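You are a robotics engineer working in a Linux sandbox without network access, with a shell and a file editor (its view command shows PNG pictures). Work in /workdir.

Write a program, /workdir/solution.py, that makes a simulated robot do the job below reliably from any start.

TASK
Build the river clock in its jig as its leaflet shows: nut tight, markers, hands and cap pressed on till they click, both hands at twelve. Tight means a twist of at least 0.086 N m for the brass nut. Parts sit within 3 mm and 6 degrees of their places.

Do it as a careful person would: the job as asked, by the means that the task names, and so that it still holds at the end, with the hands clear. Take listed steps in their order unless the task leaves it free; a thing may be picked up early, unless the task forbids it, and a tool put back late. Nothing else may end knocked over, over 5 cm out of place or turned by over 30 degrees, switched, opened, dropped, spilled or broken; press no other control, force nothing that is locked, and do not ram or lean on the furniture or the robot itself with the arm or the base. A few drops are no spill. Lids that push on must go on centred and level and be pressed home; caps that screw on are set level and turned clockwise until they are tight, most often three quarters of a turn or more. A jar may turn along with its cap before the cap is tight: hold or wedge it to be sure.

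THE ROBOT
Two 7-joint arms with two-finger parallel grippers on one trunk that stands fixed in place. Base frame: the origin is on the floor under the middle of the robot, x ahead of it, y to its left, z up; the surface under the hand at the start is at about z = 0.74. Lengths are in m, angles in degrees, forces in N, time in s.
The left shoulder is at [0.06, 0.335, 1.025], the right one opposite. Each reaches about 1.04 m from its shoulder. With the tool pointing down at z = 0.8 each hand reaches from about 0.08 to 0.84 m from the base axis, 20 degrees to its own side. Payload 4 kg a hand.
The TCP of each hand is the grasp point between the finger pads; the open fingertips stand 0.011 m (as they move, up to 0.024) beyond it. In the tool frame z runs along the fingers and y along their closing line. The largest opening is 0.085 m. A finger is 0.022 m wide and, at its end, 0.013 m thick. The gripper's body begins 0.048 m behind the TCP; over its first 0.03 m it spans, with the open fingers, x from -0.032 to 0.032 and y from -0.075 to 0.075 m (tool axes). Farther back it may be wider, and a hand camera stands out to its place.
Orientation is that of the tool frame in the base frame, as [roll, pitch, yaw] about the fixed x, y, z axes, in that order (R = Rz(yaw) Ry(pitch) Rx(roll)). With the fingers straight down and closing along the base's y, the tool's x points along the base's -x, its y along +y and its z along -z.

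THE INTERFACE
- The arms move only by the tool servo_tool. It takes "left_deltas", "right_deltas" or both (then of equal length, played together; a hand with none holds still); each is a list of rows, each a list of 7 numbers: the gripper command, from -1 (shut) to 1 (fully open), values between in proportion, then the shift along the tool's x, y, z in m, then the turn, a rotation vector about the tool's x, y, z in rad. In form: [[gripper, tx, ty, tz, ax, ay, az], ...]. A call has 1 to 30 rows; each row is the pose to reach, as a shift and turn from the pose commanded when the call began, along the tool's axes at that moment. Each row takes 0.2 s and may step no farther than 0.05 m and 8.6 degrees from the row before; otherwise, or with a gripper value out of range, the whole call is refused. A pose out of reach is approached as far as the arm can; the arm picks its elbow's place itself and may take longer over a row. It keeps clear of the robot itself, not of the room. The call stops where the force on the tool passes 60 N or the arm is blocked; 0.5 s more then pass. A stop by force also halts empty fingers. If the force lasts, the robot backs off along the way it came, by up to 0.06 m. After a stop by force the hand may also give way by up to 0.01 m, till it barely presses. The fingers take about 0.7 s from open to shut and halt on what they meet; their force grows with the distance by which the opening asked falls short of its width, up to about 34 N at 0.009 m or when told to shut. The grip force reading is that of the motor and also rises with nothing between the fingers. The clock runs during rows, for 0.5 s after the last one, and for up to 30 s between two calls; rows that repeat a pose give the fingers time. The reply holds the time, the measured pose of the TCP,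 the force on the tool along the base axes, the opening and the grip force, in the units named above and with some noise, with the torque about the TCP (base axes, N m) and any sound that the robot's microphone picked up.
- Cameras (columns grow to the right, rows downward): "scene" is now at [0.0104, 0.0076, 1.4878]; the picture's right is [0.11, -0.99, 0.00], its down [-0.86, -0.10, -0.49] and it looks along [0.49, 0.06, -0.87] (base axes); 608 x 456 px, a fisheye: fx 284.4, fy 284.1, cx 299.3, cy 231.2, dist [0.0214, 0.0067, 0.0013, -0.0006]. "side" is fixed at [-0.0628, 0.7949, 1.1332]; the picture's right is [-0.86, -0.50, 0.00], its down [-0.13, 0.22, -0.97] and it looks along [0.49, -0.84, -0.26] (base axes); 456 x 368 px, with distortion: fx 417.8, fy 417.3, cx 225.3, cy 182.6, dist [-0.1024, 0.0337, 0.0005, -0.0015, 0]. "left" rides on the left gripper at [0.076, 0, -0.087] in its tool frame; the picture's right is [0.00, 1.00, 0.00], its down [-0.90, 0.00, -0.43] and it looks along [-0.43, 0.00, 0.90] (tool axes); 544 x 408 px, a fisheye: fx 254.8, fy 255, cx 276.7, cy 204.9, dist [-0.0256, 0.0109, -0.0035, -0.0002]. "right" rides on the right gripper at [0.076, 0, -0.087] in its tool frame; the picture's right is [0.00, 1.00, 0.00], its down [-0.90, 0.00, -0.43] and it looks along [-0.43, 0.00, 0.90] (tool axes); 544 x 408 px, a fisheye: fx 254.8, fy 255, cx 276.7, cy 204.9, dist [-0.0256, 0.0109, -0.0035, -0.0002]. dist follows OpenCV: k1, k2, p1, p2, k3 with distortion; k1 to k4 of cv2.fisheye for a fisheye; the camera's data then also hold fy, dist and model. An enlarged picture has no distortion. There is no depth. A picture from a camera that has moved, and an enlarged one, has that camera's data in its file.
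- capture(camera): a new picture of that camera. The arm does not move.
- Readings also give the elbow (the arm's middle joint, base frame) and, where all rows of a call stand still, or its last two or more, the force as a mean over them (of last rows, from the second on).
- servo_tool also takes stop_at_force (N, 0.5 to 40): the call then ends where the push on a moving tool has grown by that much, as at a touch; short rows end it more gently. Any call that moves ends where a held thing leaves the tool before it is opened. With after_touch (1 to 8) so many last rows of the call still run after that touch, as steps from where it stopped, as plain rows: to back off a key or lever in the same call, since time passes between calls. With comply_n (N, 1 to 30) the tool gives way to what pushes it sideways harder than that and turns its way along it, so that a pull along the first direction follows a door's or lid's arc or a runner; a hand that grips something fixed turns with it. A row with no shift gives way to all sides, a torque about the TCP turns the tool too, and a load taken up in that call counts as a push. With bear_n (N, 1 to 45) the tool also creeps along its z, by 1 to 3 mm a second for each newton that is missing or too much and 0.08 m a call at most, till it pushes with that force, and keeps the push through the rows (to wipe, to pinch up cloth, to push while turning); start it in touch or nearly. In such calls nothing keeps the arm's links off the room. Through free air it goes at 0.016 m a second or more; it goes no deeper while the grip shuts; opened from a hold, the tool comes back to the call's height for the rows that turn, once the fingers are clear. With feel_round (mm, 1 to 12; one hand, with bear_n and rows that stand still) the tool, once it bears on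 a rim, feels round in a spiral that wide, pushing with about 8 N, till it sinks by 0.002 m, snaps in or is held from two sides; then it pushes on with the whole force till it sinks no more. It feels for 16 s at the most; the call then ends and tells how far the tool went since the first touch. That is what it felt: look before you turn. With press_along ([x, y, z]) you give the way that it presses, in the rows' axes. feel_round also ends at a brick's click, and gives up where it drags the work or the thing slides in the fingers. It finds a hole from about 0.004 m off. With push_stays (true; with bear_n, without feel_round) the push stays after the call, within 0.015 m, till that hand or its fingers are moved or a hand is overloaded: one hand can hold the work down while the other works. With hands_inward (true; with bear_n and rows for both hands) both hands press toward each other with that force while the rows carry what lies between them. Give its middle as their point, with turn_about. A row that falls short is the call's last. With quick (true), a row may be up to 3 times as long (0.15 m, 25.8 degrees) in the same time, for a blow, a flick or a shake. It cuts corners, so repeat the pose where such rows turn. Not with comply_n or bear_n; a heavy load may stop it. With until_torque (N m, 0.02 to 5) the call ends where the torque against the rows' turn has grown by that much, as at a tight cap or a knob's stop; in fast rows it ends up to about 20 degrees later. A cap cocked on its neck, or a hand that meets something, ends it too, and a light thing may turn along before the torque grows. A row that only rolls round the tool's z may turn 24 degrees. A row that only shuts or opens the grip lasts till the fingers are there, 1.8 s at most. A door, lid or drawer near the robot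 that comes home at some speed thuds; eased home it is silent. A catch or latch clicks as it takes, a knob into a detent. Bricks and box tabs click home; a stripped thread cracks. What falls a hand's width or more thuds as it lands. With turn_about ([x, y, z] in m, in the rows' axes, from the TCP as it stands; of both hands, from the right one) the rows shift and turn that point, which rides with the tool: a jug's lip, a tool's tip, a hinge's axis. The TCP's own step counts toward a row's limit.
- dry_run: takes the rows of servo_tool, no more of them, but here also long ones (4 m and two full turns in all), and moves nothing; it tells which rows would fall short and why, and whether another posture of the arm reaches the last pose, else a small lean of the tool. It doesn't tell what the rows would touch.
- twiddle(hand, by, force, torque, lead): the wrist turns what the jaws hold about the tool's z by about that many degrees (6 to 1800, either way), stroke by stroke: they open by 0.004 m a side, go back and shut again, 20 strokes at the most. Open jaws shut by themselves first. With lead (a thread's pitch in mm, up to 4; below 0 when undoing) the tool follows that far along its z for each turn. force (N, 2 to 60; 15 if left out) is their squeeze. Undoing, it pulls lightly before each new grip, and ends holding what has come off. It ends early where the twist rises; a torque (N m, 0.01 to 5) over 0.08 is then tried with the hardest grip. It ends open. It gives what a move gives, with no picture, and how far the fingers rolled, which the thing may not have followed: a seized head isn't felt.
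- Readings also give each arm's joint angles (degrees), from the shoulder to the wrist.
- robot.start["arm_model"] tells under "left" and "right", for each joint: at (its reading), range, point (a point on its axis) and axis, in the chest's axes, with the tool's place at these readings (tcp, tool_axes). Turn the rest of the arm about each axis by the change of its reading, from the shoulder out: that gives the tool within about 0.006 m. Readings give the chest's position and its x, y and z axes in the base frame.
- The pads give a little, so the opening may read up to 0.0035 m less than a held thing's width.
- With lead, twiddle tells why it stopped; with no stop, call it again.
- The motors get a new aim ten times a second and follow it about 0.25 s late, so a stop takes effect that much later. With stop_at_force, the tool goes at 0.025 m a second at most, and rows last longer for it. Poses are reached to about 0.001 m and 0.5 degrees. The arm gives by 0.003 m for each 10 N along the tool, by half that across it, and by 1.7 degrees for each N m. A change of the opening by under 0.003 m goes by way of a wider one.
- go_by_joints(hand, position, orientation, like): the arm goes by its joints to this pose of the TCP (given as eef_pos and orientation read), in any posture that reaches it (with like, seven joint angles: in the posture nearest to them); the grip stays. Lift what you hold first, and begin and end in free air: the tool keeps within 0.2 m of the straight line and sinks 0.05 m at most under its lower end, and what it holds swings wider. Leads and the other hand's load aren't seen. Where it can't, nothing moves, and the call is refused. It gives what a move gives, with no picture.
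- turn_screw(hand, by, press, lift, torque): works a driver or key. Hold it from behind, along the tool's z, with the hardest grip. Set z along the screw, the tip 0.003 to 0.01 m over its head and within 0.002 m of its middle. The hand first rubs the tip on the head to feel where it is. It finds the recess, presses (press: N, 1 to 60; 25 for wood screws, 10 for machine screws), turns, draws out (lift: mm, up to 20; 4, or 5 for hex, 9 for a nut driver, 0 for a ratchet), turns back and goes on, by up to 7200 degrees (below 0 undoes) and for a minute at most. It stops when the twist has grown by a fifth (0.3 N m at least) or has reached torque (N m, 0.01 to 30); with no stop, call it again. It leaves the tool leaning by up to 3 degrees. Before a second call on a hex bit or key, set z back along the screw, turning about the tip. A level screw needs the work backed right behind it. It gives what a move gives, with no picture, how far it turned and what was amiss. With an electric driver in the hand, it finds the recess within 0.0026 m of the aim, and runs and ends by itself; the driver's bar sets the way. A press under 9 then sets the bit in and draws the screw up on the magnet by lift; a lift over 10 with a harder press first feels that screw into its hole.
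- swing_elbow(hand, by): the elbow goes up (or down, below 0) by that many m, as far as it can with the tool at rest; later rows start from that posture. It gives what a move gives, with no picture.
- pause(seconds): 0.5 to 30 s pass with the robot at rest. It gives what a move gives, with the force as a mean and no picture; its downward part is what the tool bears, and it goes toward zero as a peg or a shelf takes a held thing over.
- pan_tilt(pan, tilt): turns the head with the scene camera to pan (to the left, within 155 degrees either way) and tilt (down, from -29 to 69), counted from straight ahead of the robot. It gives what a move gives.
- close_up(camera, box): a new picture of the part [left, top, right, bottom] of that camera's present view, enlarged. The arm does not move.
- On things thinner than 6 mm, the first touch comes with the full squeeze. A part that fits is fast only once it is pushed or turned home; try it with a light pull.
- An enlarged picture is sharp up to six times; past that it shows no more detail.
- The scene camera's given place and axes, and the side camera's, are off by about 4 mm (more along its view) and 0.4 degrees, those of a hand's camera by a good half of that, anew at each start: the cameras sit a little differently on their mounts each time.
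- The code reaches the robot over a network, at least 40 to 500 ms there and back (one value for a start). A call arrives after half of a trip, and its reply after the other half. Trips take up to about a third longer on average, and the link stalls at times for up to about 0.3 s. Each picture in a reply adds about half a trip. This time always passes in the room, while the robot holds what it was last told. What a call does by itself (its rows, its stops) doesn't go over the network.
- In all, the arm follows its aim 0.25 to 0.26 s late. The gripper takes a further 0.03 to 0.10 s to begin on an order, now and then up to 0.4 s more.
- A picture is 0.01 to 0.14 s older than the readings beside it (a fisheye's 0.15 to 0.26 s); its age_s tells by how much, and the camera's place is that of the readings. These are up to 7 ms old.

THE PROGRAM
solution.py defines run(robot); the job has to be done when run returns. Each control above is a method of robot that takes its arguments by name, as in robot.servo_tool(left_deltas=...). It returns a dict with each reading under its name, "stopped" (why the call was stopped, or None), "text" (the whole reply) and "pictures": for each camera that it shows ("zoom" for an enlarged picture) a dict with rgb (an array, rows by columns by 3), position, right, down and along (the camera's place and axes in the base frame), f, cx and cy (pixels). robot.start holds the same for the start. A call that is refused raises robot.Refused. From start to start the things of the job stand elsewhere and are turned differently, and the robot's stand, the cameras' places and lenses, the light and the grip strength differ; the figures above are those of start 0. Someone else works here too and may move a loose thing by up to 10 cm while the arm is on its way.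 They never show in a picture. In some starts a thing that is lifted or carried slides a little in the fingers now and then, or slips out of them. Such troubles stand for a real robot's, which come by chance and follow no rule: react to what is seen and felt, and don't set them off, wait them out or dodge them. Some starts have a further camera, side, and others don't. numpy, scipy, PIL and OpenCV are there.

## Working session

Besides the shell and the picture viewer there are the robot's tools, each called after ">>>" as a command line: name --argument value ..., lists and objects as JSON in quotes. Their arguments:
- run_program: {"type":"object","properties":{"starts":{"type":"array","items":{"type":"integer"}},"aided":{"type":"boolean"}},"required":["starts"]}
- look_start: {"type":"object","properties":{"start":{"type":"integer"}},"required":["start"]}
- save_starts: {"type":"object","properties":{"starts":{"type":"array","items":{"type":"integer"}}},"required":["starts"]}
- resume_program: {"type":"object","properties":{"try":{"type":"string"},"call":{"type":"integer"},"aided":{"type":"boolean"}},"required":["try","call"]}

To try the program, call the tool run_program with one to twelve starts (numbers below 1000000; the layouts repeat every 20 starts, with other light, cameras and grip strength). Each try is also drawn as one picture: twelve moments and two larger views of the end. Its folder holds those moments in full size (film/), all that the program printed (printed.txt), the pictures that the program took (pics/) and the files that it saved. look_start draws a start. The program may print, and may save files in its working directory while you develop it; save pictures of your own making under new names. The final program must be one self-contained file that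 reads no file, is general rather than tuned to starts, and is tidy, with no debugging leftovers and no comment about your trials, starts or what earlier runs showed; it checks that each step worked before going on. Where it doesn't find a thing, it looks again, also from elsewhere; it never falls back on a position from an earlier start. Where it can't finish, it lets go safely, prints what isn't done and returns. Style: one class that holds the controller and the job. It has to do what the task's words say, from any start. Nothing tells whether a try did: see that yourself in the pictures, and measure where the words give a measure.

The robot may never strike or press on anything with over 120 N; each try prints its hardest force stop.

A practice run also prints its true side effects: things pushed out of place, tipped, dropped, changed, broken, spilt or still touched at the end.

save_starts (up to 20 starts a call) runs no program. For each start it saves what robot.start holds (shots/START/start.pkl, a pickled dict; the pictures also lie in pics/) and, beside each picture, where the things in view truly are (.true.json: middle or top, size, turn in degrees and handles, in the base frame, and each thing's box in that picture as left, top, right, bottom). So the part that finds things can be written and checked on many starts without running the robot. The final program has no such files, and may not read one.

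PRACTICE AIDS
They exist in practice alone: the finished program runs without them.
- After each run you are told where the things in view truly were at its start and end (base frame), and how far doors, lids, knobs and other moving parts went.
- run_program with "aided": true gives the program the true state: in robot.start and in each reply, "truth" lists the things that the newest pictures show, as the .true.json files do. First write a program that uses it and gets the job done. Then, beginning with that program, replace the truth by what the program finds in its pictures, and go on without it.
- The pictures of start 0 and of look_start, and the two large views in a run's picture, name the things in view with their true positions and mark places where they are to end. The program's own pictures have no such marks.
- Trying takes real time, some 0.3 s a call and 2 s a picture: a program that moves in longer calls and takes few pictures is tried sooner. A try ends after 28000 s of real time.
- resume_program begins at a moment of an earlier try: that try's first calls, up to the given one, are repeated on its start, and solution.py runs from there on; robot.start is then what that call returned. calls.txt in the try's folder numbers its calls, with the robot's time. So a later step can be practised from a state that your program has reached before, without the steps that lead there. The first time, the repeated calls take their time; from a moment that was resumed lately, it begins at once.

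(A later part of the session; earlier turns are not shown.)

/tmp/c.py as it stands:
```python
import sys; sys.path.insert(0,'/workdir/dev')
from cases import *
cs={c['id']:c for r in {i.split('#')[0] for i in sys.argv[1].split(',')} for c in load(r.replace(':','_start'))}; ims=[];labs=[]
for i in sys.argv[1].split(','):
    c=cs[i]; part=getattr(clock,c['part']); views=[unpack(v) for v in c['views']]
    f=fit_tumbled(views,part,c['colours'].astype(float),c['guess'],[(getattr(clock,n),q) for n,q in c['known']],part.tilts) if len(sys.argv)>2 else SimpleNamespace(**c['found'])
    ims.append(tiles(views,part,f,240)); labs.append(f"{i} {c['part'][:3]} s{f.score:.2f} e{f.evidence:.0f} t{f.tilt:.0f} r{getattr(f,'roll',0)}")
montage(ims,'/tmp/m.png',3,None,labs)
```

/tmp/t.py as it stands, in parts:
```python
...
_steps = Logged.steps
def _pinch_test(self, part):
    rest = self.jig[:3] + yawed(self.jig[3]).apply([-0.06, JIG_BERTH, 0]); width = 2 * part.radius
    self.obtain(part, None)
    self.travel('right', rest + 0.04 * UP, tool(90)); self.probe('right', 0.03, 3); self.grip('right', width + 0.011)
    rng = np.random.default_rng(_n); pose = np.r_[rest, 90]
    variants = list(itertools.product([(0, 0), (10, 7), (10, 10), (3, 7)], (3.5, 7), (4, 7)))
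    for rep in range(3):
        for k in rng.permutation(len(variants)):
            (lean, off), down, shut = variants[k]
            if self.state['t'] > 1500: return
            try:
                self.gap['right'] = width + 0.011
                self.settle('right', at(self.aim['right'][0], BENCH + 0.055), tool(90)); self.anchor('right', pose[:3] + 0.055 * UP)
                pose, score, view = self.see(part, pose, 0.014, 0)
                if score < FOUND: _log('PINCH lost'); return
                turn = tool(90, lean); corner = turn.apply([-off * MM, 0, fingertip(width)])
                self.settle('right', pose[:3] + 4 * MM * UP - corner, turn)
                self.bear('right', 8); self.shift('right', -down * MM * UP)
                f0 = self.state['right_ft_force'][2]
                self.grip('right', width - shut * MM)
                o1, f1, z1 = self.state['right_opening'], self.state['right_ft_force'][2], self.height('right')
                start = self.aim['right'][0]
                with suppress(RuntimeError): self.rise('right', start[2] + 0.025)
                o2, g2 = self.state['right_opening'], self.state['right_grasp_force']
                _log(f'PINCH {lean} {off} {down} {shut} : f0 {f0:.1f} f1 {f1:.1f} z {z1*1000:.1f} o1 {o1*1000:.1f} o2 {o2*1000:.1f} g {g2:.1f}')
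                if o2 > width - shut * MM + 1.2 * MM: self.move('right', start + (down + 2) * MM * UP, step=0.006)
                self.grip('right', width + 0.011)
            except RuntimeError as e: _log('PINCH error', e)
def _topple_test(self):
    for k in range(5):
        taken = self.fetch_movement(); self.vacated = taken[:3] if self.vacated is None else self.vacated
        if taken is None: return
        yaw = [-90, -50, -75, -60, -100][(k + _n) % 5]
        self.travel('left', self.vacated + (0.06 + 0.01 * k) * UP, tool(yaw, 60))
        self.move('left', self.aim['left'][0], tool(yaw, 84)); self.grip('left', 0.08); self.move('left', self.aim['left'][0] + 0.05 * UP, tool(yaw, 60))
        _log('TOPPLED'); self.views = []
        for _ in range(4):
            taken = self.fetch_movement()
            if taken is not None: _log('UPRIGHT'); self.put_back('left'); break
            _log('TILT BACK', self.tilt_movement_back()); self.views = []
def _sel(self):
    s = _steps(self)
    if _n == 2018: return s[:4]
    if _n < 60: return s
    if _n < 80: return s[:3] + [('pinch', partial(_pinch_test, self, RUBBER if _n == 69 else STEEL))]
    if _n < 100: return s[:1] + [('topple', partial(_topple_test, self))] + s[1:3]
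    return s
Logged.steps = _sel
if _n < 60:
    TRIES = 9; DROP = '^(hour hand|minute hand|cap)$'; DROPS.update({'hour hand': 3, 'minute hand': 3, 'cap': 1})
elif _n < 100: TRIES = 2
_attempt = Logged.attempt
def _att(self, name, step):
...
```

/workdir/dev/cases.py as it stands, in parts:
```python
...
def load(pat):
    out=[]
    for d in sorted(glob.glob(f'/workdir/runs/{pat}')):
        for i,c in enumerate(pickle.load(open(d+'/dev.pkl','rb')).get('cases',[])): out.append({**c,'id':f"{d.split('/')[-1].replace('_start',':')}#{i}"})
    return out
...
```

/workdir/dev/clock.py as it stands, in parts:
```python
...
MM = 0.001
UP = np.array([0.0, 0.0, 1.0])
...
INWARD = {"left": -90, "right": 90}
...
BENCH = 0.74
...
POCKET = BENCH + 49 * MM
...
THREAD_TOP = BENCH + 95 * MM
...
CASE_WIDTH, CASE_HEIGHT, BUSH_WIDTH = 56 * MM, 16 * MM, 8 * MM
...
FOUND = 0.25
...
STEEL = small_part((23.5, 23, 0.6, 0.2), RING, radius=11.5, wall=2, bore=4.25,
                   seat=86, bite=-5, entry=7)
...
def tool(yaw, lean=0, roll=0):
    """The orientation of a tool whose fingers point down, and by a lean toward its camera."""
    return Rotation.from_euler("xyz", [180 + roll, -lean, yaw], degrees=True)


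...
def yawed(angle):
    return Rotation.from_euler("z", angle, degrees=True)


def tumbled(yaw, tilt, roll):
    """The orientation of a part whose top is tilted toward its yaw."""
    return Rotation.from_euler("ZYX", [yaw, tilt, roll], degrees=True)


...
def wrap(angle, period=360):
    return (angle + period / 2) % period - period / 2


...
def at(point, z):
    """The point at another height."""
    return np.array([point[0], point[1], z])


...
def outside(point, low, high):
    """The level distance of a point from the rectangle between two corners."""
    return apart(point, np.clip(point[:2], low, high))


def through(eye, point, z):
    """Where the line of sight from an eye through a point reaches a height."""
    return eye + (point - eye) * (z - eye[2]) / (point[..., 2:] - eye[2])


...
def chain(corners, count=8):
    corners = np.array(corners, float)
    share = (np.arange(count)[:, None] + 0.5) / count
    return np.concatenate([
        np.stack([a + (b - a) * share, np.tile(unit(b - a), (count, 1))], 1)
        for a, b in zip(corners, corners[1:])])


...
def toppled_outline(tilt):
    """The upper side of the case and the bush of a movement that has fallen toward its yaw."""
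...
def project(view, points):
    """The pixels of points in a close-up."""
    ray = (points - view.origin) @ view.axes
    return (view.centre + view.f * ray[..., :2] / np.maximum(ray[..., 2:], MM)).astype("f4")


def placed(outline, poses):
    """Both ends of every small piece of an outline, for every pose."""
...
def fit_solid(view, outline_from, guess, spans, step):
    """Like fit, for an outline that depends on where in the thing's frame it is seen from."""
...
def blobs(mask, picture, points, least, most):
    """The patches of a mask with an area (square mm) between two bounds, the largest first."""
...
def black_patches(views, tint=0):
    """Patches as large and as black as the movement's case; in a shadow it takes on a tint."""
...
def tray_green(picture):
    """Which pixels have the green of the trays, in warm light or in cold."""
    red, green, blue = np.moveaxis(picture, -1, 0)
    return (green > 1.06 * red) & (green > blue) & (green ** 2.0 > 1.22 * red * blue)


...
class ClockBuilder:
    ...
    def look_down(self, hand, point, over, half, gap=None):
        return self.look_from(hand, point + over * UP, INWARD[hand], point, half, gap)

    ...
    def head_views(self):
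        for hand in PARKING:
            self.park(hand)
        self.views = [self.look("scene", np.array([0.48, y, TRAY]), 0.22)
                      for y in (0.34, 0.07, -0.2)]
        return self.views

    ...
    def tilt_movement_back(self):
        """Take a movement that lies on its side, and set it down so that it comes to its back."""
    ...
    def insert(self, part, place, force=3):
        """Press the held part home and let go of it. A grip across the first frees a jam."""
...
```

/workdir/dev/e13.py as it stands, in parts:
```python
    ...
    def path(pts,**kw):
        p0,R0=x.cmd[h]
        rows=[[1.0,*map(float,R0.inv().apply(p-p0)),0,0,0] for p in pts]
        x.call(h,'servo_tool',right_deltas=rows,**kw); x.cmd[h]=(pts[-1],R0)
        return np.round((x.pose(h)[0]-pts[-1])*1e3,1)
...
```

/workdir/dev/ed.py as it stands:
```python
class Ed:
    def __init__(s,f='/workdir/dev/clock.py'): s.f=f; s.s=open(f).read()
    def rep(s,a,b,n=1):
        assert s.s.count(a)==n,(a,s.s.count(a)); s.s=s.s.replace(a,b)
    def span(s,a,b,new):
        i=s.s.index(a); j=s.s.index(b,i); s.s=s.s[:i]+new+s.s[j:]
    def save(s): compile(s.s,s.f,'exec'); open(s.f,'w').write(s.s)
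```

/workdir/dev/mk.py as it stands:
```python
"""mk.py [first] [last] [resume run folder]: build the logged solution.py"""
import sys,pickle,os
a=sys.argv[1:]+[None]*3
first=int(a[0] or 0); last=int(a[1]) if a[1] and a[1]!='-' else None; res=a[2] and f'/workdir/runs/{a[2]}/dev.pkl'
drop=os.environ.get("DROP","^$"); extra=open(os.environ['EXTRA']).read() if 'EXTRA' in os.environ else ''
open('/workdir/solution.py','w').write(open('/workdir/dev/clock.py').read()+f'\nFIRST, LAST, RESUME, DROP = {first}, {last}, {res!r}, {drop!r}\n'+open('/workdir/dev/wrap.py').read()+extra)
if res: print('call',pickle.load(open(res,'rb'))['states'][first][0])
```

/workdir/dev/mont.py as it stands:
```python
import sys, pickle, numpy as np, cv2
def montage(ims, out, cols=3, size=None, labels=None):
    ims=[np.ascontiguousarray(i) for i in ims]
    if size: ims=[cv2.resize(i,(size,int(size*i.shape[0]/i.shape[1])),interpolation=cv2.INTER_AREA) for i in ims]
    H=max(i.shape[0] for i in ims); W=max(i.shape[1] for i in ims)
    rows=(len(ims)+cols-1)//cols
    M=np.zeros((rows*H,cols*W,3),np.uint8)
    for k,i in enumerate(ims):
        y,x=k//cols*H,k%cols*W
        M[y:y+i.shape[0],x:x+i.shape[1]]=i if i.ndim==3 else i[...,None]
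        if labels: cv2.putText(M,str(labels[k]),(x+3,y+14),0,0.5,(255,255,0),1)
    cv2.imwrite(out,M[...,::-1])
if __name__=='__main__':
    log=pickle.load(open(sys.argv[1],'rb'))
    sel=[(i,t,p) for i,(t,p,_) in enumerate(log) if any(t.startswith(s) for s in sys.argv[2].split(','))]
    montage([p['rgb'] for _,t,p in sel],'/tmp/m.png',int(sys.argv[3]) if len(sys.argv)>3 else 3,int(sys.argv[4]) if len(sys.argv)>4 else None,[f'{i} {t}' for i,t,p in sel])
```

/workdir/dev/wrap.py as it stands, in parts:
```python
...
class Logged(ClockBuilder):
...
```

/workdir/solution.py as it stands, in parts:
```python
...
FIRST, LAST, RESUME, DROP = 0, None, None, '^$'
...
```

View /tmp/m.png

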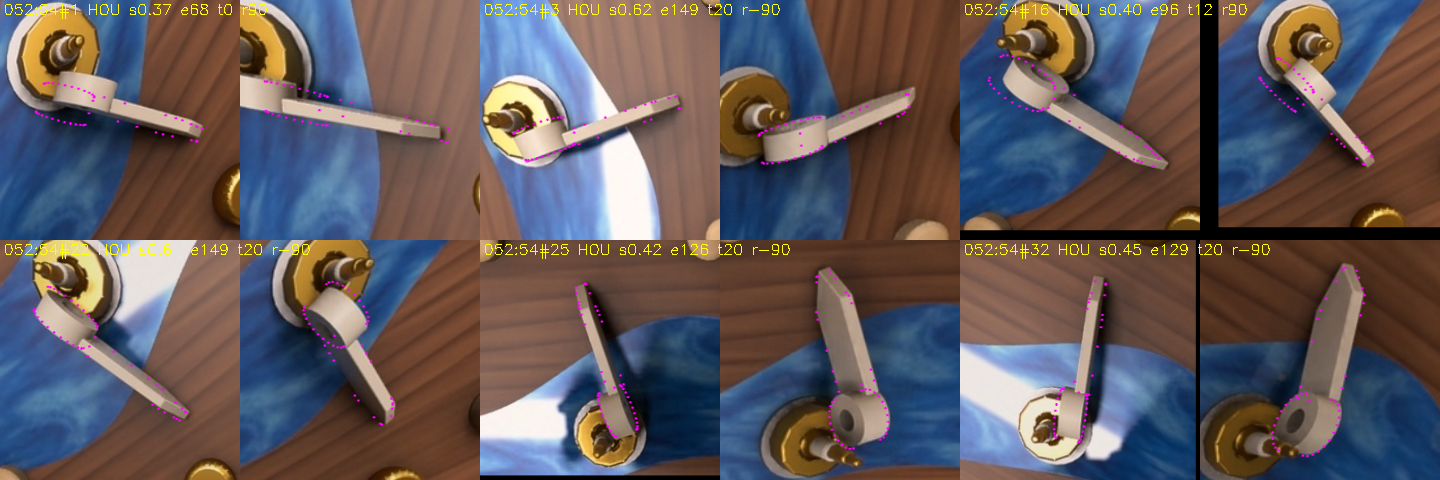

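```bash
cd /workdir; sed -n '553,572p' runs/052_start55/trace.txt | cut -c1-180;  python3 /tmp/c.py "052:55#8,052:55#9,052:55#10,052:55#11,052:55#12,052:55#13"; grep -l "roll -90\|roll 90" runs/04*/trace.txt runs/05*/trace.txt | while read f; do grep -B1 PLAN $f | grep TUMBLED | grep -A1 -E "roll -?90" | cut -c1-150 | sed "s#^#$(basename $(dirname $f))#" | head -8; done
```

```text
    TUMBLED#10 MINUTE ev 252 score 0.78 guess [401.7 -185.0 761.0] at [395.0 -184.2 758.0] yaw 94 tilt 6 roll -90
    PLAN cost 14 yaw 94 lean -0 later 0 tips [396.5 -206.4 754.0] plain True thin False ground 0.754
634 t1516.3 settle<travel r [396.3 -205.1 849.3] 180.0,-0.1,94.0 F[-0.3 0.4 -0.1] op25.0
635 t1519.3 pick_up<retrieve r [396.5 -206.3 791.8] 180.1,-0.1,94.1 F[-0.1 -0.7 0.1] op25.0
636 t1521.6 pick_up<retrieve r [395.7 -206.2 777.2] 180.0,-0.1,94.0 F[1.2 -0.1 0.6] op25.0 stopped in row 8 (right hand): touch
637 t1522.8 grip<take r [395.6 -206.2 777.5] 180.0,-0.1,94.0 F[-0.1 -0.9 0.7] op6.0
639 t1525.1 shift<comes_loose r [397.2 -205.9 780.8] 180.0,-0.1,94.0 F[0.0 0.2 -0.4] op6.0
640 t1526.7 comes_loose<pick_up r [396.9 -205.9 780.7] 180.0,-0.1,94.0 F[-1.0 0.8 -0.3] op6.0
641 t1528.8 pick_up<retrieve r [397.2 -205.0 850.4] 180.0,-0.1,94.0 F[0.1 -1.3 -0.3] op6.0
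642 t1530.8 rise<travel r [397.6 -207.5 915.8] 180.0,-0.1,94.0 F[-0.4 -0.8 0.2] op6.0
644 t1535.2 settle<travel r [414.8 -198.4 796.0] 218.1,0.0,124.3 F[-0.4 0.1 0.0] op6.0
645 t1538.6 shift<probe r [415.3 -198.5 780.5] 218.1,0.0,124.3 F[-0.4 0.9 1.1] op6.0 stopped in row 13 (right hand): touch
646 t1539.6 grip<lay_down r [414.4 -199.2 780.8] 218.1,0.0,124.3 F[-0.3 -0.1 2.6] op16.0
647 t1541.8 shift<lay_down r [427.0 -189.1 820.7] 218.0,0.0,124.3 F[0.1 -0.3 -0.1] op16.0
648 t1543.8 rise<travel r [426.9 -190.4 915.0] 217.8,0.0,124.3 F[-0.1 -0.6 1.0] op16.0
650 t1549.4 settle<travel r [350.8 -267.6 914.1] 179.9,0.0,30.1 F[0.0 -0.3 -0.9] op30.0
652 t1552.2 settle<travel r [286.1 -157.0 915.5] 179.9,0.0,30.1 F[0.8 -0.7 -0.2] op30.0
    TUMBLED#11 MINUTE ev 204 score 0.70 guess [392.1 -187.1 761.0] at [387.9 -188.6 760.8] yaw 120 tilt 6 roll -90
    PLAN cost 11 yaw 120 lean -0 later 0 tips [399.0 -207.9 754.0] plain True thin False ground 0.754
654 t1572.8 settle<travel r [399.2 -208.1 848.9] 180.2,-0.1,119.8 F[0.3 0.2 0.1] op24.8
050_start43    TUMBLED#32 HOUR ev 168 score 0.65 guess [373.2 -237.0 760.0] at [373.9 -243.9 762.0] yaw 134 tilt -12 roll -90
050_start43    TUMBLED#33 HOUR ev 127 score 0.54 guess [376.1 -233.7 761.0] at [370.2 -231.6 757.0] yaw 108 tilt 6 roll -90
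050_start43    TUMBLED#34 HOUR ev 254 score 0.73 guess [372.3 -233.4 761.0] at [381.3 -230.8 757.4] yaw 114 tilt 0 roll 0
050_start49    TUMBLED#0 HOUR ev 164 score 0.71 guess [506.0 -78.0 747.0] at [509.4 -76.3 744.4] yaw 340 tilt 0 roll 90
050_start49    TUMBLED#1 HOUR ev 300 score 0.77 guess [437.6 -235.5 761.0] at [445.2 -225.2 754.7] yaw 336 tilt -6 roll 0
052_start55    TUMBLED#8 MINUTE ev 168 score 0.61 guess [494.8 -52.8 747.0] at [498.7 -47.2 745.3] yaw 90 tilt 6 roll -90
052_start55    TUMBLED#9 MINUTE ev 213 score 0.70 guess [392.1 -187.1 761.0] at [387.8 -189.7 759.3] yaw 118 tilt 6 roll -90
052_start55    TUMBLED#10 MINUTE ev 252 score 0.78 guess [401.7 -185.0 761.0] at [395.0 -184.2 758.0] yaw 94 tilt 6 roll -90
052_start55    TUMBLED#11 MINUTE ev 204 score 0.70 guess [392.1 -187.1 761.0] at [387.9 -188.6 760.8] yaw 120 tilt 6 roll -90
052_start55    TUMBLED#12 MINUTE ev 218 score 0.70 guess [392.1 -187.1 761.0] at [386.1 -192.0 757.7] yaw 120 tilt 0 roll -90
052_start55    TUMBLED#13 MINUTE ev 226 score 0.72 guess [393.2 -186.2 761.0] at [387.4 -188.8 759.8] yaw 120 tilt 6 roll -90
052_start55    TUMBLED#14 MINUTE ev 219 score 0.70 guess [392.1 -187.1 761.0] at [388.4 -190.2 759.4] yaw 120 tilt 6 roll -90
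052_start55    TUMBLED#15 MINUTE ev 214 score 0.68 guess [392.1 -187.0 761.0] at [387.8 -190.0 759.1] yaw 118 tilt 6 roll -90
```

View /tmp/m.png

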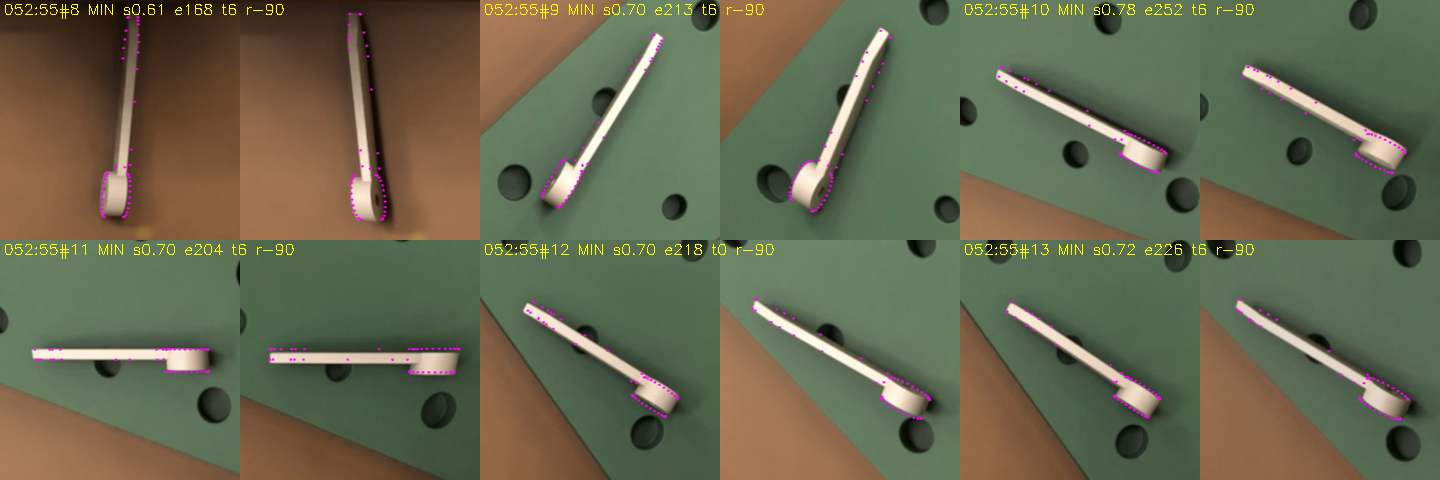

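```bash
cd /workdir; cat > /tmp/e.py <<'E'
import sys; sys.path.insert(0,'/workdir/dev')
from ed import Ed
e=Ed()
e.rep('''turn.apply(-0.025 * UP) + 0.02 * UP, 6 * MM)''','''turn.apply(-0.025 * UP) + 0.02 * UP * (not roll), 6 * MM)''')
e.save()
E
python3 /tmp/e.py; for r in 80 87; do sed -n '/== step 1/,$p' runs/052_start$r/trace.txt | grep -v -E "park|rise<" | cut -c1-170 | head -50; echo; done
```

```text
== step 1 topple after call 14
    FIT#4 fit_dial<spot_dial score 0.29 at [563.7 301.0 808.0] yaw 0.0 d [-3.8 1.9 0.0] 0.0
    FIT#5 fit_dial<spot_dial score 0.35 at [564.0 301.0 808.0] yaw -23.2 d [0.2 0.0 0.0] -23.2
    FIT#6 spot_movement score 0.22 at [257.0 134.4 740.0] yaw -90.3 d [-21.0 -11.6 0.0] -0.3
    FIT#7 spot_movement score 0.63 at [384.2 292.9 740.0] yaw 22.0 d [-2.3 -2.3 0.0] -0.6
    FIT#8 spot_movement score 0.04 at [295.3 -112.5 740.0] yaw -130.2 d [17.8 19.5 0.0] -40.2
    FIT#9 spot_movement score 0.17 at [653.1 -459.0 740.0] yaw -34.0 d [-15.4 -15.0 0.0] -34.0
15 t41.3 settle<travel l [383.9 293.2 840.1] 180.2,-0.3,-68.3 F[0.2 0.2 0.0] op74.7
    FIT#10 fetch_movement score 0.55 at [382.8 292.2 740.0] yaw 22.4 d [-1.4 -0.7 0.0] 0.4
17 t46.7 settle<fetch_movement l [382.0 292.0 766.2] 180.3,-0.2,-67.9 F[-0.7 0.2 -0.1] op74.7
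18 t49.0 grip<take l [382.0 292.0 766.5] 180.3,-0.2,-67.9 F[0.2 -0.3 -0.4] op56.2
19 t51.0 shift<fetch_movement l [383.5 293.7 790.5] 180.3,-0.2,-67.9 F[-0.3 -0.6 0.3] op56.2
22 t56.7 travel<_topple_test l [383.2 292.2 914.3] 180.0,-0.1,-89.6 F[0.4 -0.7 -0.4] op56.2
23 t58.3 lean<travel l [383.1 292.2 914.4] 179.8,-15.1,-90.2 F[-0.3 0.4 -0.8] op56.2
24 t59.9 lean<travel l [382.8 292.6 914.4] 180.2,-29.9,-89.9 F[0.2 -0.2 0.1] op56.2
25 t61.5 lean<travel l [383.0 292.2 915.7] 180.1,-45.2,-90.1 F[-0.5 -0.7 -0.5] op56.2
26 t63.2 lean<travel l [382.7 292.0 915.0] 180.2,-60.0,-90.2 F[0.6 0.3 0.4] op56.2
27 t66.0 settle<travel l [381.9 293.0 799.6] 180.1,-59.8,-90.1 F[0.6 -0.3 -0.6] op56.2
28 t67.8 _topple_test<timed l [382.3 292.7 799.7] 179.7,-84.1,-89.8 F[0.8 0.0 -0.5] op56.2
29 t69.9 grip<_topple_test l [382.3 292.7 799.6] 179.3,-83.9,-89.5 F[-0.4 0.0 0.5] op80.1
30 t71.7 _topple_test<timed l [382.9 292.5 850.4] 180.5,-59.8,-90.4 F[0.2 -0.5 0.1] op80.1
TOPPLED
    FIT#11 fit_dial<spot_dial score 0.30 at [564.1 301.4 808.0] yaw 0.0 d [-3.4 2.2 0.0] 0.0
    FIT#12 fit_dial<spot_dial score 0.35 at [563.8 300.9 808.0] yaw -23.2 d [-0.2 -0.5 0.0] -23.2
    FIT#13 spot_movement score 0.22 at [257.0 134.3 740.0] yaw -90.3 d [-21.0 -9.2 0.0] -0.3
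    FIT#14 spot_movement score 0.41 at [401.8 309.4 740.0] yaw 56.8 d [-3.8 -1.5 0.0] -4.1
    FIT#15 spot_movement score 0.04 at [296.4 -111.8 740.0] yaw -127.2 d [18.9 18.8 0.0] -37.2
    FIT#16 spot_movement score 0.18 at [653.0 -458.9 740.0] yaw -33.9 d [-12.4 -4.5 0.0] -10.0
41 t93.8 settle<travel l [401.4 309.1 839.8] 179.9,-0.1,-123.2 F[0.2 0.1 -0.1] op74.8
    FIT#17 fetch_movement score 0.22 at [396.9 305.6 740.0] yaw 60.0 d [-4.9 -3.9 0.0] 3.1
45 t102.1 settle<travel l [399.6 377.1 1048.4] 180.0,0.0,-90.2 F[0.5 0.6 -0.5] op74.8
47 t106.2 settle<travel l [569.6 377.7 1048.9] 180.0,0.0,-90.2 F[-0.7 0.1 -0.2] op74.8
49 t110.3 settle<travel l [570.3 155.1 1048.7] 180.0,0.0,-90.2 F[0.2 -0.5 -0.3] op74.8
51 t114.2 settle<travel l [399.8 156.1 1049.3] 180.0,0.0,-90.2 F[-0.3 -0.3 0.1] op74.8
    FIT#18 fit_dial<spot_dial score 0.26 at [563.1 301.5 808.0] yaw 0.0 d [-3.7 1.5 0.0] 0.0
    FIT#19 fit_dial<spot_dial score 0.38 at [563.1 301.0 808.0] yaw -23.2 d [0.0 -0.5 0.0] -23.2
    FIT#20 spot_movement score 0.33 at [274.9 -61.9 740.0] yaw -90.0 d [-11.6 11.6 0.0] 0.0
    FIT#21 spot_movement score 0.18 at [275.6 40.6 740.0] yaw -89.4 d [-10.9 -18.4 0.0] 0.6
    FIT#22 spot_movement score 0.29 at [393.3 311.0 740.0] yaw -11.7 d [0.8 6.0 0.0] 0.6
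    FIT#23 spot_movement score 0.20 at [275.2 215.4 740.0] yaw -90.0 d [-11.3 6.4 0.0] 0.0
53 t122.5 settle<travel l [274.9 -61.5 838.9] 180.0,0.0,-90.2 F[0.4 0.1 -1.1] op74.8
    FIT#24 fetch_movement score 0.17 at [267.6 -51.6 740.0] yaw -89.6 d [-7.2 10.3 0.0] 0.4
61 t137.9 settle<travel l [402.8 384.7 931.9] 180.0,0.0,-90.2 F[0.0 0.0 0.0] op74.8
    FIT#25 <genexpr> score 0.20 at [411.6 310.3 768.0] yaw 171.7 d [8.8 0.6 0.0] 171.7
    FIT#26 <genexpr> score 0.17 at [426.8 305.1 768.0] yaw 168.6 d [24.0 -4.7 0.0] 168.6
TILT BACK False
    FIT#27 fit_dial<spot_dial score 0.29 at [563.7 301.0 808.0] yaw 0.0 d [-3.8 1.9 0.0] 0.0
    FIT#28 fit_dial<spot_dial score 0.35 at [564.0 301.0 808.0] yaw -23.2 d [0.2 0.0 0.0] -23.2
    FIT#29 spot_movement score 0.22 at [256.6 133.6 740.0] yaw -90.0 d [-21.4 -11.4 0.0] 0.0
    FIT#30 spot_movement score 0.42 at [401.5 308.8 740.0] yaw 56.2 d [-4.1 -1.9 0.0] -5.3

== step 1 topple after call 14
    FIT#4 fit_dial<spot_dial score 0.39 at [544.0 375.3 808.0] yaw 0.0 d [-1.9 4.9 0.0] 0.0
    FIT#5 fit_dial<spot_dial score 0.43 at [543.5 375.3 808.0] yaw -19.3 d [-0.5 0.0 0.0] -19.3
    FIT#6 spot_movement score 0.69 at [371.8 246.3 740.0] yaw 12.7 d [-2.4 -2.1 0.0] -0.6
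    FIT#7 spot_movement score 0.13 at [648.2 -460.6 740.0] yaw -33.4 d [8.2 -17.6 0.0] -33.4
    FIT#8 spot_movement score 0.07 at [260.6 462.2 740.0] yaw -96.2 d [-15.4 -8.8 0.0] -6.2
15 t27.5 settle<travel l [372.7 245.8 838.1] 180.3,-0.1,-77.4 F[-0.5 0.2 -0.9] op75.2
    FIT#9 fetch_movement score 0.62 at [373.8 247.8 740.0] yaw 12.3 d [2.0 1.5 0.0] -0.4
17 t32.3 settle<fetch_movement l [375.2 247.0 767.4] 180.2,0.2,-77.8 F[-0.5 0.4 -0.9] op75.2
18 t34.2 grip<take l [376.2 245.9 768.9] 180.3,0.1,-77.8 F[0.2 -1.3 0.0] op56.0
19 t36.1 shift<fetch_movement l [375.6 246.6 789.1] 180.3,0.1,-77.8 F[1.3 -0.5 -0.7] op56.0
22 t40.4 travel<_topple_test l [375.3 247.4 915.5] 180.1,0.1,-75.1 F[0.4 -0.4 -0.1] op56.0
23 t41.8 lean<travel l [372.9 247.1 914.1] 179.8,-15.0,-75.0 F[-0.6 1.1 0.1] op56.0
24 t43.1 lean<travel l [373.4 248.2 915.4] 180.1,-30.1,-75.3 F[-0.1 0.5 0.1] op56.0
25 t44.5 lean<travel l [373.0 248.1 915.1] 179.7,-45.0,-74.8 F[0.3 0.2 -1.0] op56.0
26 t45.9 lean<travel l [373.7 248.6 915.1] 180.4,-60.1,-75.4 F[0.4 0.6 -0.6] op56.0
27 t48.6 settle<travel l [373.9 248.2 799.7] 180.5,-60.0,-75.5 F[0.2 0.8 -0.2] op56.0
28 t50.1 _topple_test<timed l [374.5 248.1 799.2] 180.4,-84.2,-75.4 F[-0.2 0.8 0.8] op56.0
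29 t51.3 grip<_topple_test l [374.6 248.2 798.9] 179.8,-84.3,-74.8 F[0.0 -0.2 0.1] op80.3
30 t52.8 _topple_test<timed l [373.6 247.1 851.9] 180.2,-59.7,-75.2 F[-0.4 -0.6 -0.1] op80.3
TOPPLED
    FIT#10 fit_dial<spot_dial score 0.40 at [544.0 375.3 808.0] yaw 0.0 d [-1.9 4.9 0.0] 0.0
    FIT#11 fit_dial<spot_dial score 0.43 at [543.5 375.3 808.0] yaw -19.3 d [-0.5 0.0 0.0] -19.3
    FIT#12 spot_movement score 0.20 at [380.1 278.5 740.0] yaw -21.3 d [-3.8 6.0 0.0] -36.9
    FIT#13 spot_movement score 0.12 at [648.4 -461.0 740.0] yaw -33.4 d [9.4 -18.0 0.0] -33.4
    FIT#14 spot_movement score 0.07 at [262.3 464.4 740.0] yaw -89.4 d [-13.7 -6.6 0.0] 0.6
41 t72.2 settle<travel l [399.9 377.6 1048.9] 180.0,-0.1,-90.0 F[-0.2 -0.4 0.0] op80.3
43 t75.6 settle<travel l [569.9 377.4 1049.4] 179.9,-0.1,-90.0 F[0.4 0.8 0.5] op80.3
45 t79.2 settle<travel l [570.3 157.1 1049.3] 179.9,-0.1,-90.0 F[0.9 -0.2 0.0] op80.3
47 t82.6 settle<travel l [401.1 155.0 1049.1] 179.9,-0.1,-90.0 F[-0.8 -0.5 -0.6] op80.3
    FIT#15 fit_dial<spot_dial score 0.34 at [546.7 375.9 808.0] yaw 0.0 d [-3.7 1.1 0.0] 0.0
    FIT#16 fit_dial<spot_dial score 0.40 at [546.4 375.9 808.0] yaw -19.9 d [-0.2 0.0 0.0] -19.9
    FIT#17 spot_movement score 0.23 at [273.9 -67.6 740.0] yaw -89.4 d [-11.6 15.4 0.0] 0.6
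53 t94.5 settle<travel l [381.2 344.1 931.4] 180.0,-0.1,-90.0 F[0.6 -0.4 -0.1] op74.6
    FIT#18 <genexpr> score 0.24 at [386.0 280.3 768.0] yaw -162.7 d [5.4 10.7 0.0] -162.7
    FIT#19 <genexpr> score 0.24 at [409.5 252.2 768.0] yaw -162.3 d [28.9 -17.4 0.0] -162.3
55 t100.3 settle<travel l [523.8 387.8 931.4] 179.9,-0.1,-90.0 F[0.6 -0.5 0.4] op74.6
    FIT#20 <genexpr> score 0.22 at [550.3 333.8 768.0] yaw 58.4 d [26.6 20.2 0.0] 58.4
    FIT#21 <genexpr> score 0.21 at [520.7 346.2 768.0] yaw 75.2 d [-3.0 32.6 0.0] 75.2
TILT BACK False
    FIT#22 fit_dial<spot_dial score 0.39 at [544.5 375.6 808.0] yaw 0.0 d [-1.5 5.2 0.0] 0.0
    FIT#23 fit_dial<spot_dial score 0.43 at [543.7 375.3 808.0] yaw -19.3 d [-0.8 -0.3 0.0] -19.3
    FIT#24 spot_movement score 0.12 at [264.9 132.8 740.0] yaw -90.0 d [-12.6 8.3 0.0] 0.0
    FIT#25 spot_movement score 0.11 at [267.4 -130.5 740.0] yaw -87.9 d [-11.6 3.0 0.0] 2.1
    FIT#26 spot_movement score 0.19 at [377.8 272.8 740.0] yaw -21.4 d [-6.0 0.4 0.0] -37.5
    FIT#27 spot_movement score 0.13 at [652.4 -462.8 740.0] yaw -34.0 d [9.4 -20.2 0.0] -34.0
    FIT#28 spot_movement score 0.19 at [260.1 -364.2 740.0] yaw -89.7 d [-18.9 2.2 0.0] 0.3
    FIT#29 spot_movement score 0.08 at [262.3 462.9 740.0] yaw -89.4 d [-13.7 -8.1 0.0] 0.6
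61 t113.8 settle<travel l [400.9 376.2 1050.7] 179.9,0.0,-89.9 F[0.8 1.0 -0.2] op74.6
63 t117.1 settle<travel l [570.3 376.4 1049.3] 179.9,0.0,-89.9 F[1.3 0.4 0.2] op74.6
```

```bash
cd /workdir; cat /tmp/seq.py; python3 - <<'E'
import cv2,glob,numpy as np
ims=[]
for r,ns in (('80',(42,62)),('87',(54,))):
    for n in ns:
        f=glob.glob(f'/workdir/runs/052_start{r}/pics/{n:03d}_zoom*.png'); print(f)
        ims.append(cv2.resize(cv2.imread(f[0]),(460,460)))
cv2.imwrite('/tmp/m.png',np.concatenate(ims,1))
E
```

```text
import sys,glob,cv2,numpy as np
d,a,b=sys.argv[1],int(sys.argv[2]),int(sys.argv[3]); S=int(sys.argv[4]) if len(sys.argv)>4 else 220; W=1540//S
fs=sorted(glob.glob(f'/workdir/runs/{d}/pics/*_zoom.png'),key=lambda s:int(s.split('/')[-1].split('_')[0]))[a:b or None]
ims=[]
for f in fs:
    im=cv2.resize(cv2.imread(f),(S,S),interpolation=cv2.INTER_AREA); cv2.putText(im,f.split('/')[-1].split('_')[0],(4,18),0,0.6,(0,255,255),2); ims.append(im)
while len(ims)%W: ims.append(ims[0]*0)
cv2.imwrite('/tmp/m.png',np.vstack([np.hstack(ims[i:i+W]) for i in range(0,len(ims),W)]))
[]Traceback (most recent call last):
  File "<stdin>", line 6, in <module>
IndexError: list index out of range
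```

View /tmp/m.png

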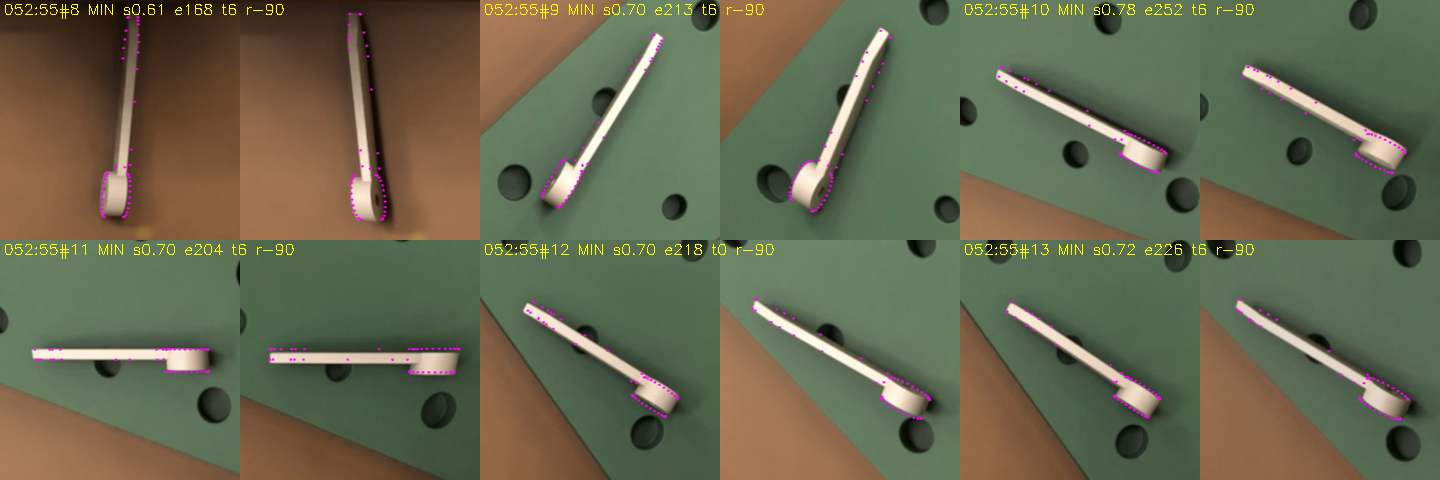

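```bash
cd /workdir; python3 /tmp/seq.py 052_start80 6 22 380; cp /tmp/m.png /tmp/m1.png; python3 /tmp/seq.py 052_start87 6 22 380; python3 - <<'E'
import cv2,numpy as np
a,b=cv2.imread('/tmp/m1.png'),cv2.imread('/tmp/m.png')
cv2.imwrite('/tmp/m.png',cv2.resize(np.hstack([a,b]),None,fx=0.55,fy=0.55,interpolation=cv2.INTER_AREA))
E
```

```text
(no output)
```

View /tmp/m.png

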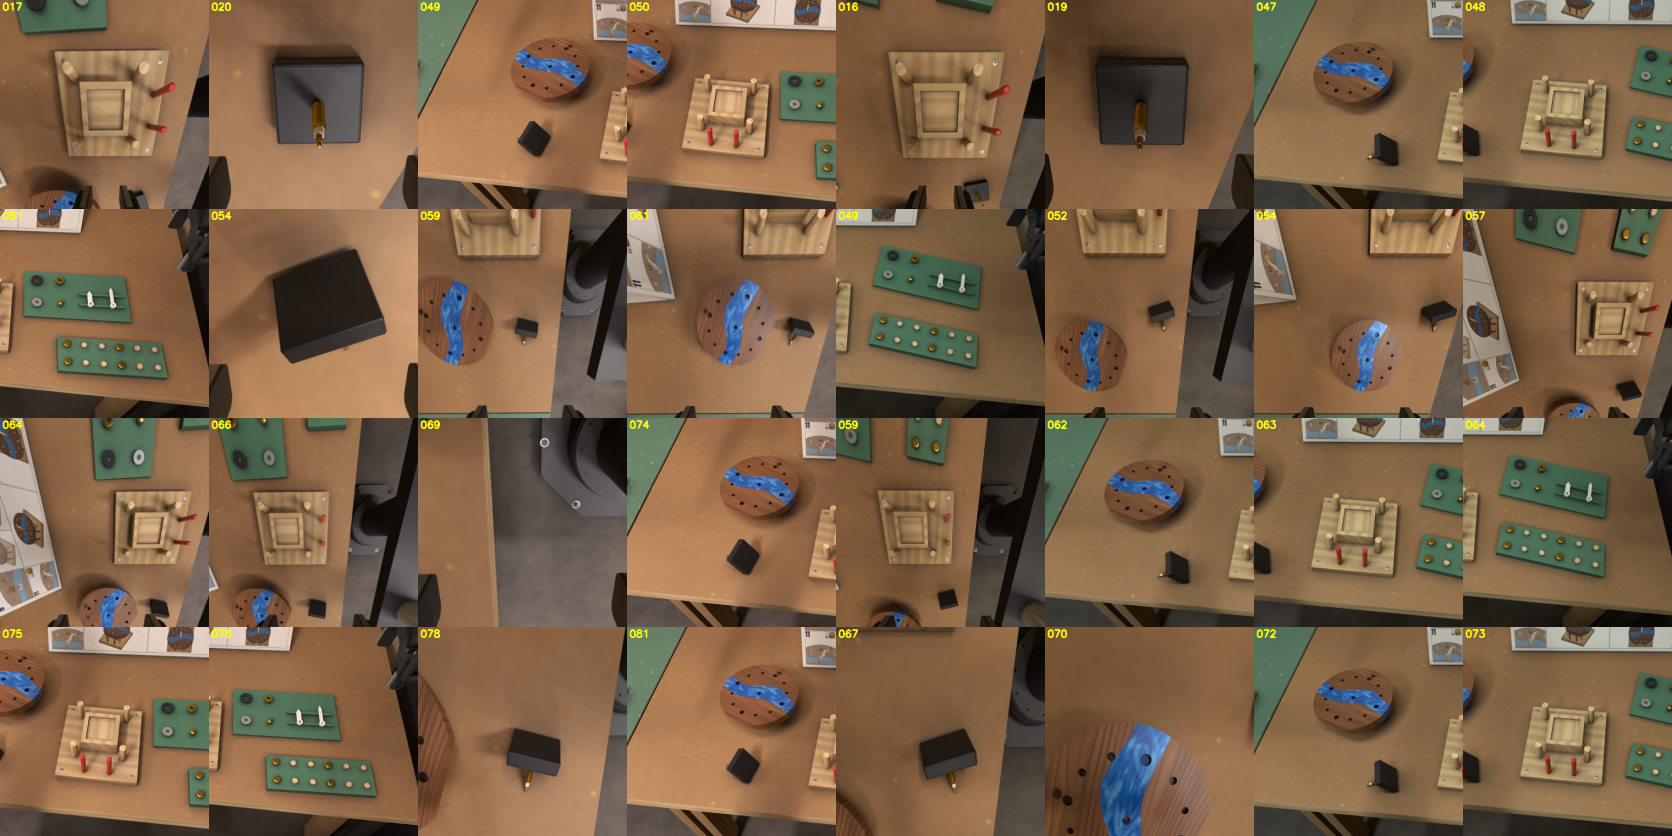

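```bash
cd /workdir; cat > /tmp/e.py <<'E'
import sys; sys.path.insert(0,'/workdir/dev')
from ed import Ed
e=Ed()
e.span('def toppled_outline(tilt):','def hole_radius','''def toppled_outline(tilt, eye):
    """The case and the bush of a movement that has fallen toward its yaw, as seen from eye."""
    turn, half, high = tumbled(0, tilt, 0), CASE_WIDTH / 2 - 0.5 * MM, CASE_HEIGHT / 2 - 0.5 * MM
    corners = turn.apply(list(itertools.product((-half, half), (-half, half), (-high, high))))
    hull = cv2.convexHull(through(eye, corners, 0)[:, :2].astype("f4"), returnPoints=False)[:, 0]
    bush = [chain(turn.apply([(0, y, high + 0.01), (0, y, THREAD_TOP - POCKET - high)]), 12)
            for y in (-BUSH_WIDTH / 2, BUSH_WIDTH / 2)]
    return np.concatenate([chain(corners[[*hull, hull[0]]]), *bush])


''')
e.rep('''def fit_dial(view, guess, span):''','''def fit_toppled(view, guess):
    """The pose of the case's middle, its score and the tilt of a movement that has fallen over.

    It stands on a side of its case, or rests on an edge and the tip of its shaft.
    """
    fits = [(*fit_solid(view, partial(toppled_outline, tilt), [*guess, yaw], [0.02, 0.02, 0, 15],
                        3 * MM), tilt) for tilt in (90, 118) for yaw in range(0, 360, 30)]
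    return max(fits, key=lambda one: one[1])


def fit_dial(view, guess, span):''')
e.span('''            guess = at(blob.centre, BENCH + CASE_WIDTH / 2)''','''                place = pose[:3]''','''            guess = through(self.views[0].origin, blob.centre, BENCH + CASE_WIDTH / 2)
            view = self.look_down("left", guess, 0.22, 0.08, CASE_WIDTH + 0.019)
            pose, score, tilt = fit_toppled(view, guess)
            if score > 1.4 * FOUND:
                pose[3] = wrap(pose[3] + 45) - 45
''')
e.rep('tool(INWARD["left"], 40))','tool(INWARD["left"], tilt - 55))')
e.save()
E
python3 /tmp/e.py; cat > /tmp/tp.py <<'E'
import sys,json; sys.path.insert(0,'/workdir/dev')
from cases import *
ims=[]
for r,n,call,g in (('80',78,62,(.4028,.3097)),('87',67,54,(.3806,.2696)),('87',70,56,(.5237,.3136))):
    d=pickle.load(open(f'/workdir/runs/052_start{r}/dev.pkl','rb')); v=SimpleNamespace(**[s for s in d['seen'] if s[0]==call][0][2])
    v.rgb=cv2.imread(f'/workdir/runs/052_start{r}/pics/{n:03d}_zoom.png')[...,::-1].copy()
    t=time.time(); g=np.array([*g,.768]); pose,s,tilt=fit_toppled(v,g); print(pose,s,tilt,time.time()-t)
    o=toppled_outline(tilt,yawed(-pose[3]).apply(v.origin-pose[:3])); im=v.rgb.copy()
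    for p in project(v,placed(o,pose[None]))[0,:,0]: cv2.circle(im,tuple(p.astype(int).tolist()),2,(255,0,255),-1)
    ims.append(cv2.resize(im,(460,460)))
cv2.imwrite('/tmp/m.png',np.hstack(ims)[...,::-1])
E
python3 /tmp/tp.py
```

```text
[ 0.3921125   0.3022      0.768      77.33726988] 0.5019619464874268 118 13.585062742233276
[  0.37235     0.2641625   0.768     105.5522751] 0.4959745407104492 118 13.733663320541382
[ 0.5492      0.33235     0.768      56.96908648] 0.2263515591621399 118 13.072764158248901
```

View /tmp/m.png

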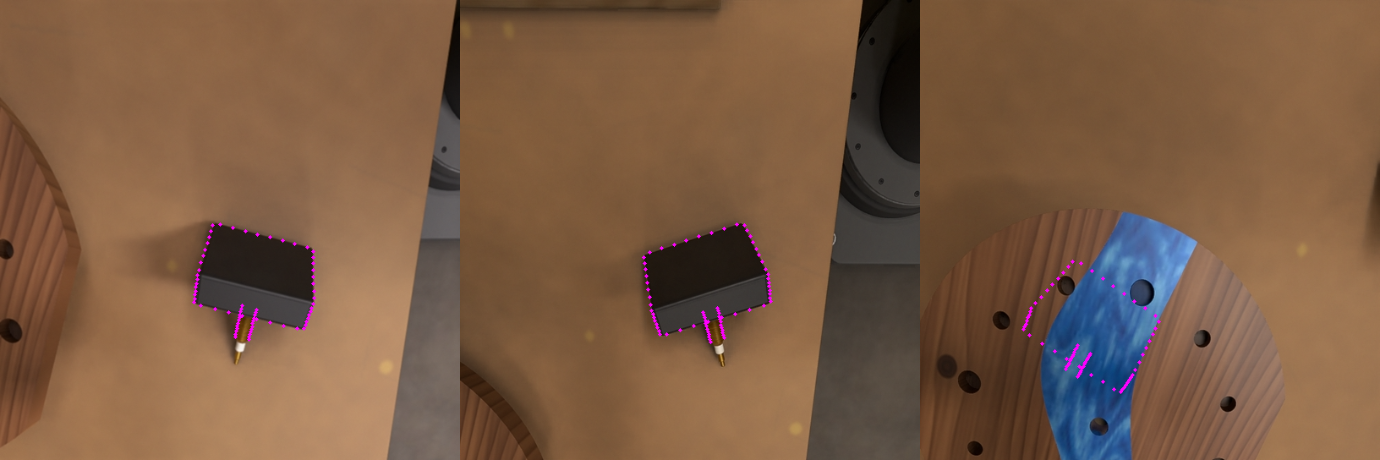

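```bash
cd /workdir; cat > /tmp/e.py <<'E'
import sys; sys.path.insert(0,'/workdir/dev')
from ed import Ed
e=Ed()
e.rep('''    return blobs(dark & ~tray_green(soft), picture, points, 1200, 7000)''','''    return [blob for blob in blobs(dark & ~tray_green(soft), picture, points, 1200, 7000)
            if not outside(blob.centre, (0.3, -0.2), (0.75, 0.52))]''')
e.rep('''        for blob in black_patches(self.head_views(), 0.12):
            if self.vacated is None or outside(blob.centre, (0.3, -0.1), (0.7, 0.45)):
                continue
''','''        for blob in black_patches(self.head_views(), 0.12):
''')
e.rep('toppled = self.tilt_movement_back()','toppled = self.vacated is not None and self.tilt_movement_back()')
e.rep('''                    + 30 * (stands and not plain) + 40 * max(0, min(3 * MM, under / 2) - depth) / MM)''',
'''                    + 30 * (stands and not plain) * (1 + (part is STEEL and lean == 0))
                    + 40 * max(0, min(3 * MM, under / 2) - depth) / MM)''')
e.save()
E
python3 /tmp/e.py; python3 - <<'E'
s=open('/tmp/t.py').read()
a=s.index('def _pinch_test'); b=s.index('def _topple_test'); s=s[:a]+s[b:]
a=s.index('def _sel'); b=s.index('_attempt = ')
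s=s[:a]+'''def _sel(self):
    s = _steps(self)
    if 80 <= _n < 100: return s[:1] + [('topple', partial(_topple_test, self))] + s[1:3]
    return s
Logged.steps = _sel
if 100 <= _n < 200:
    TRIES = 9; DROP = '^(marker 12|marker 9|marker 5|marker 1|hour hand|minute hand|cap)$'
elif _n < 100: TRIES = 2
'''+s[b:].replace('2000','2700')
s=s.replace('for k in range(5):','for k in range(4):').replace("yaw = [-90, -50, -75, -60, -100][(k + _n) % 5]","yaw = [-90, -50, -75, -120, -100][(k + _n) % 5]")
open('/tmp/t.py','w').write(s)
E
cat /tmp/t.py; EXTRA=/tmp/t.py python3 dev/mk.py 0 -
```

```text
import os
_n = int(os.getcwd().split('start')[-1]) if 'start' in os.getcwd() else 0
_steps = Logged.steps
def _topple_test(self):
    for k in range(4):
        taken = self.fetch_movement(); self.vacated = taken[:3] if self.vacated is None else self.vacated
        if taken is None: return
        yaw = [-90, -50, -75, -120, -100][(k + _n) % 5]
        self.travel('left', self.vacated + (0.06 + 0.01 * k) * UP, tool(yaw, 60))
        self.move('left', self.aim['left'][0], tool(yaw, 84)); self.grip('left', 0.08); self.move('left', self.aim['left'][0] + 0.05 * UP, tool(yaw, 60))
        _log('TOPPLED'); self.views = []
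        for _ in range(4):
            taken = self.fetch_movement()
            if taken is not None: _log('UPRIGHT'); self.put_back('left'); break
            _log('TILT BACK', self.tilt_movement_back()); self.views = []
def _sel(self):
    s = _steps(self)
    if 80 <= _n < 100: return s[:1] + [('topple', partial(_topple_test, self))] + s[1:3]
    return s
Logged.steps = _sel
if 100 <= _n < 200:
    TRIES = 9; DROP = '^(marker 12|marker 9|marker 5|marker 1|hour hand|minute hand|cap)$'
elif _n < 100: TRIES = 2
_attempt = Logged.attempt
def _att(self, name, step):
    def timed():
        if self.state['t'] > 2700 and not name.startswith('clear'): raise RuntimeError('test time is over')
        step()
    return _attempt(self, name, timed)
Logged.attempt = _att
```

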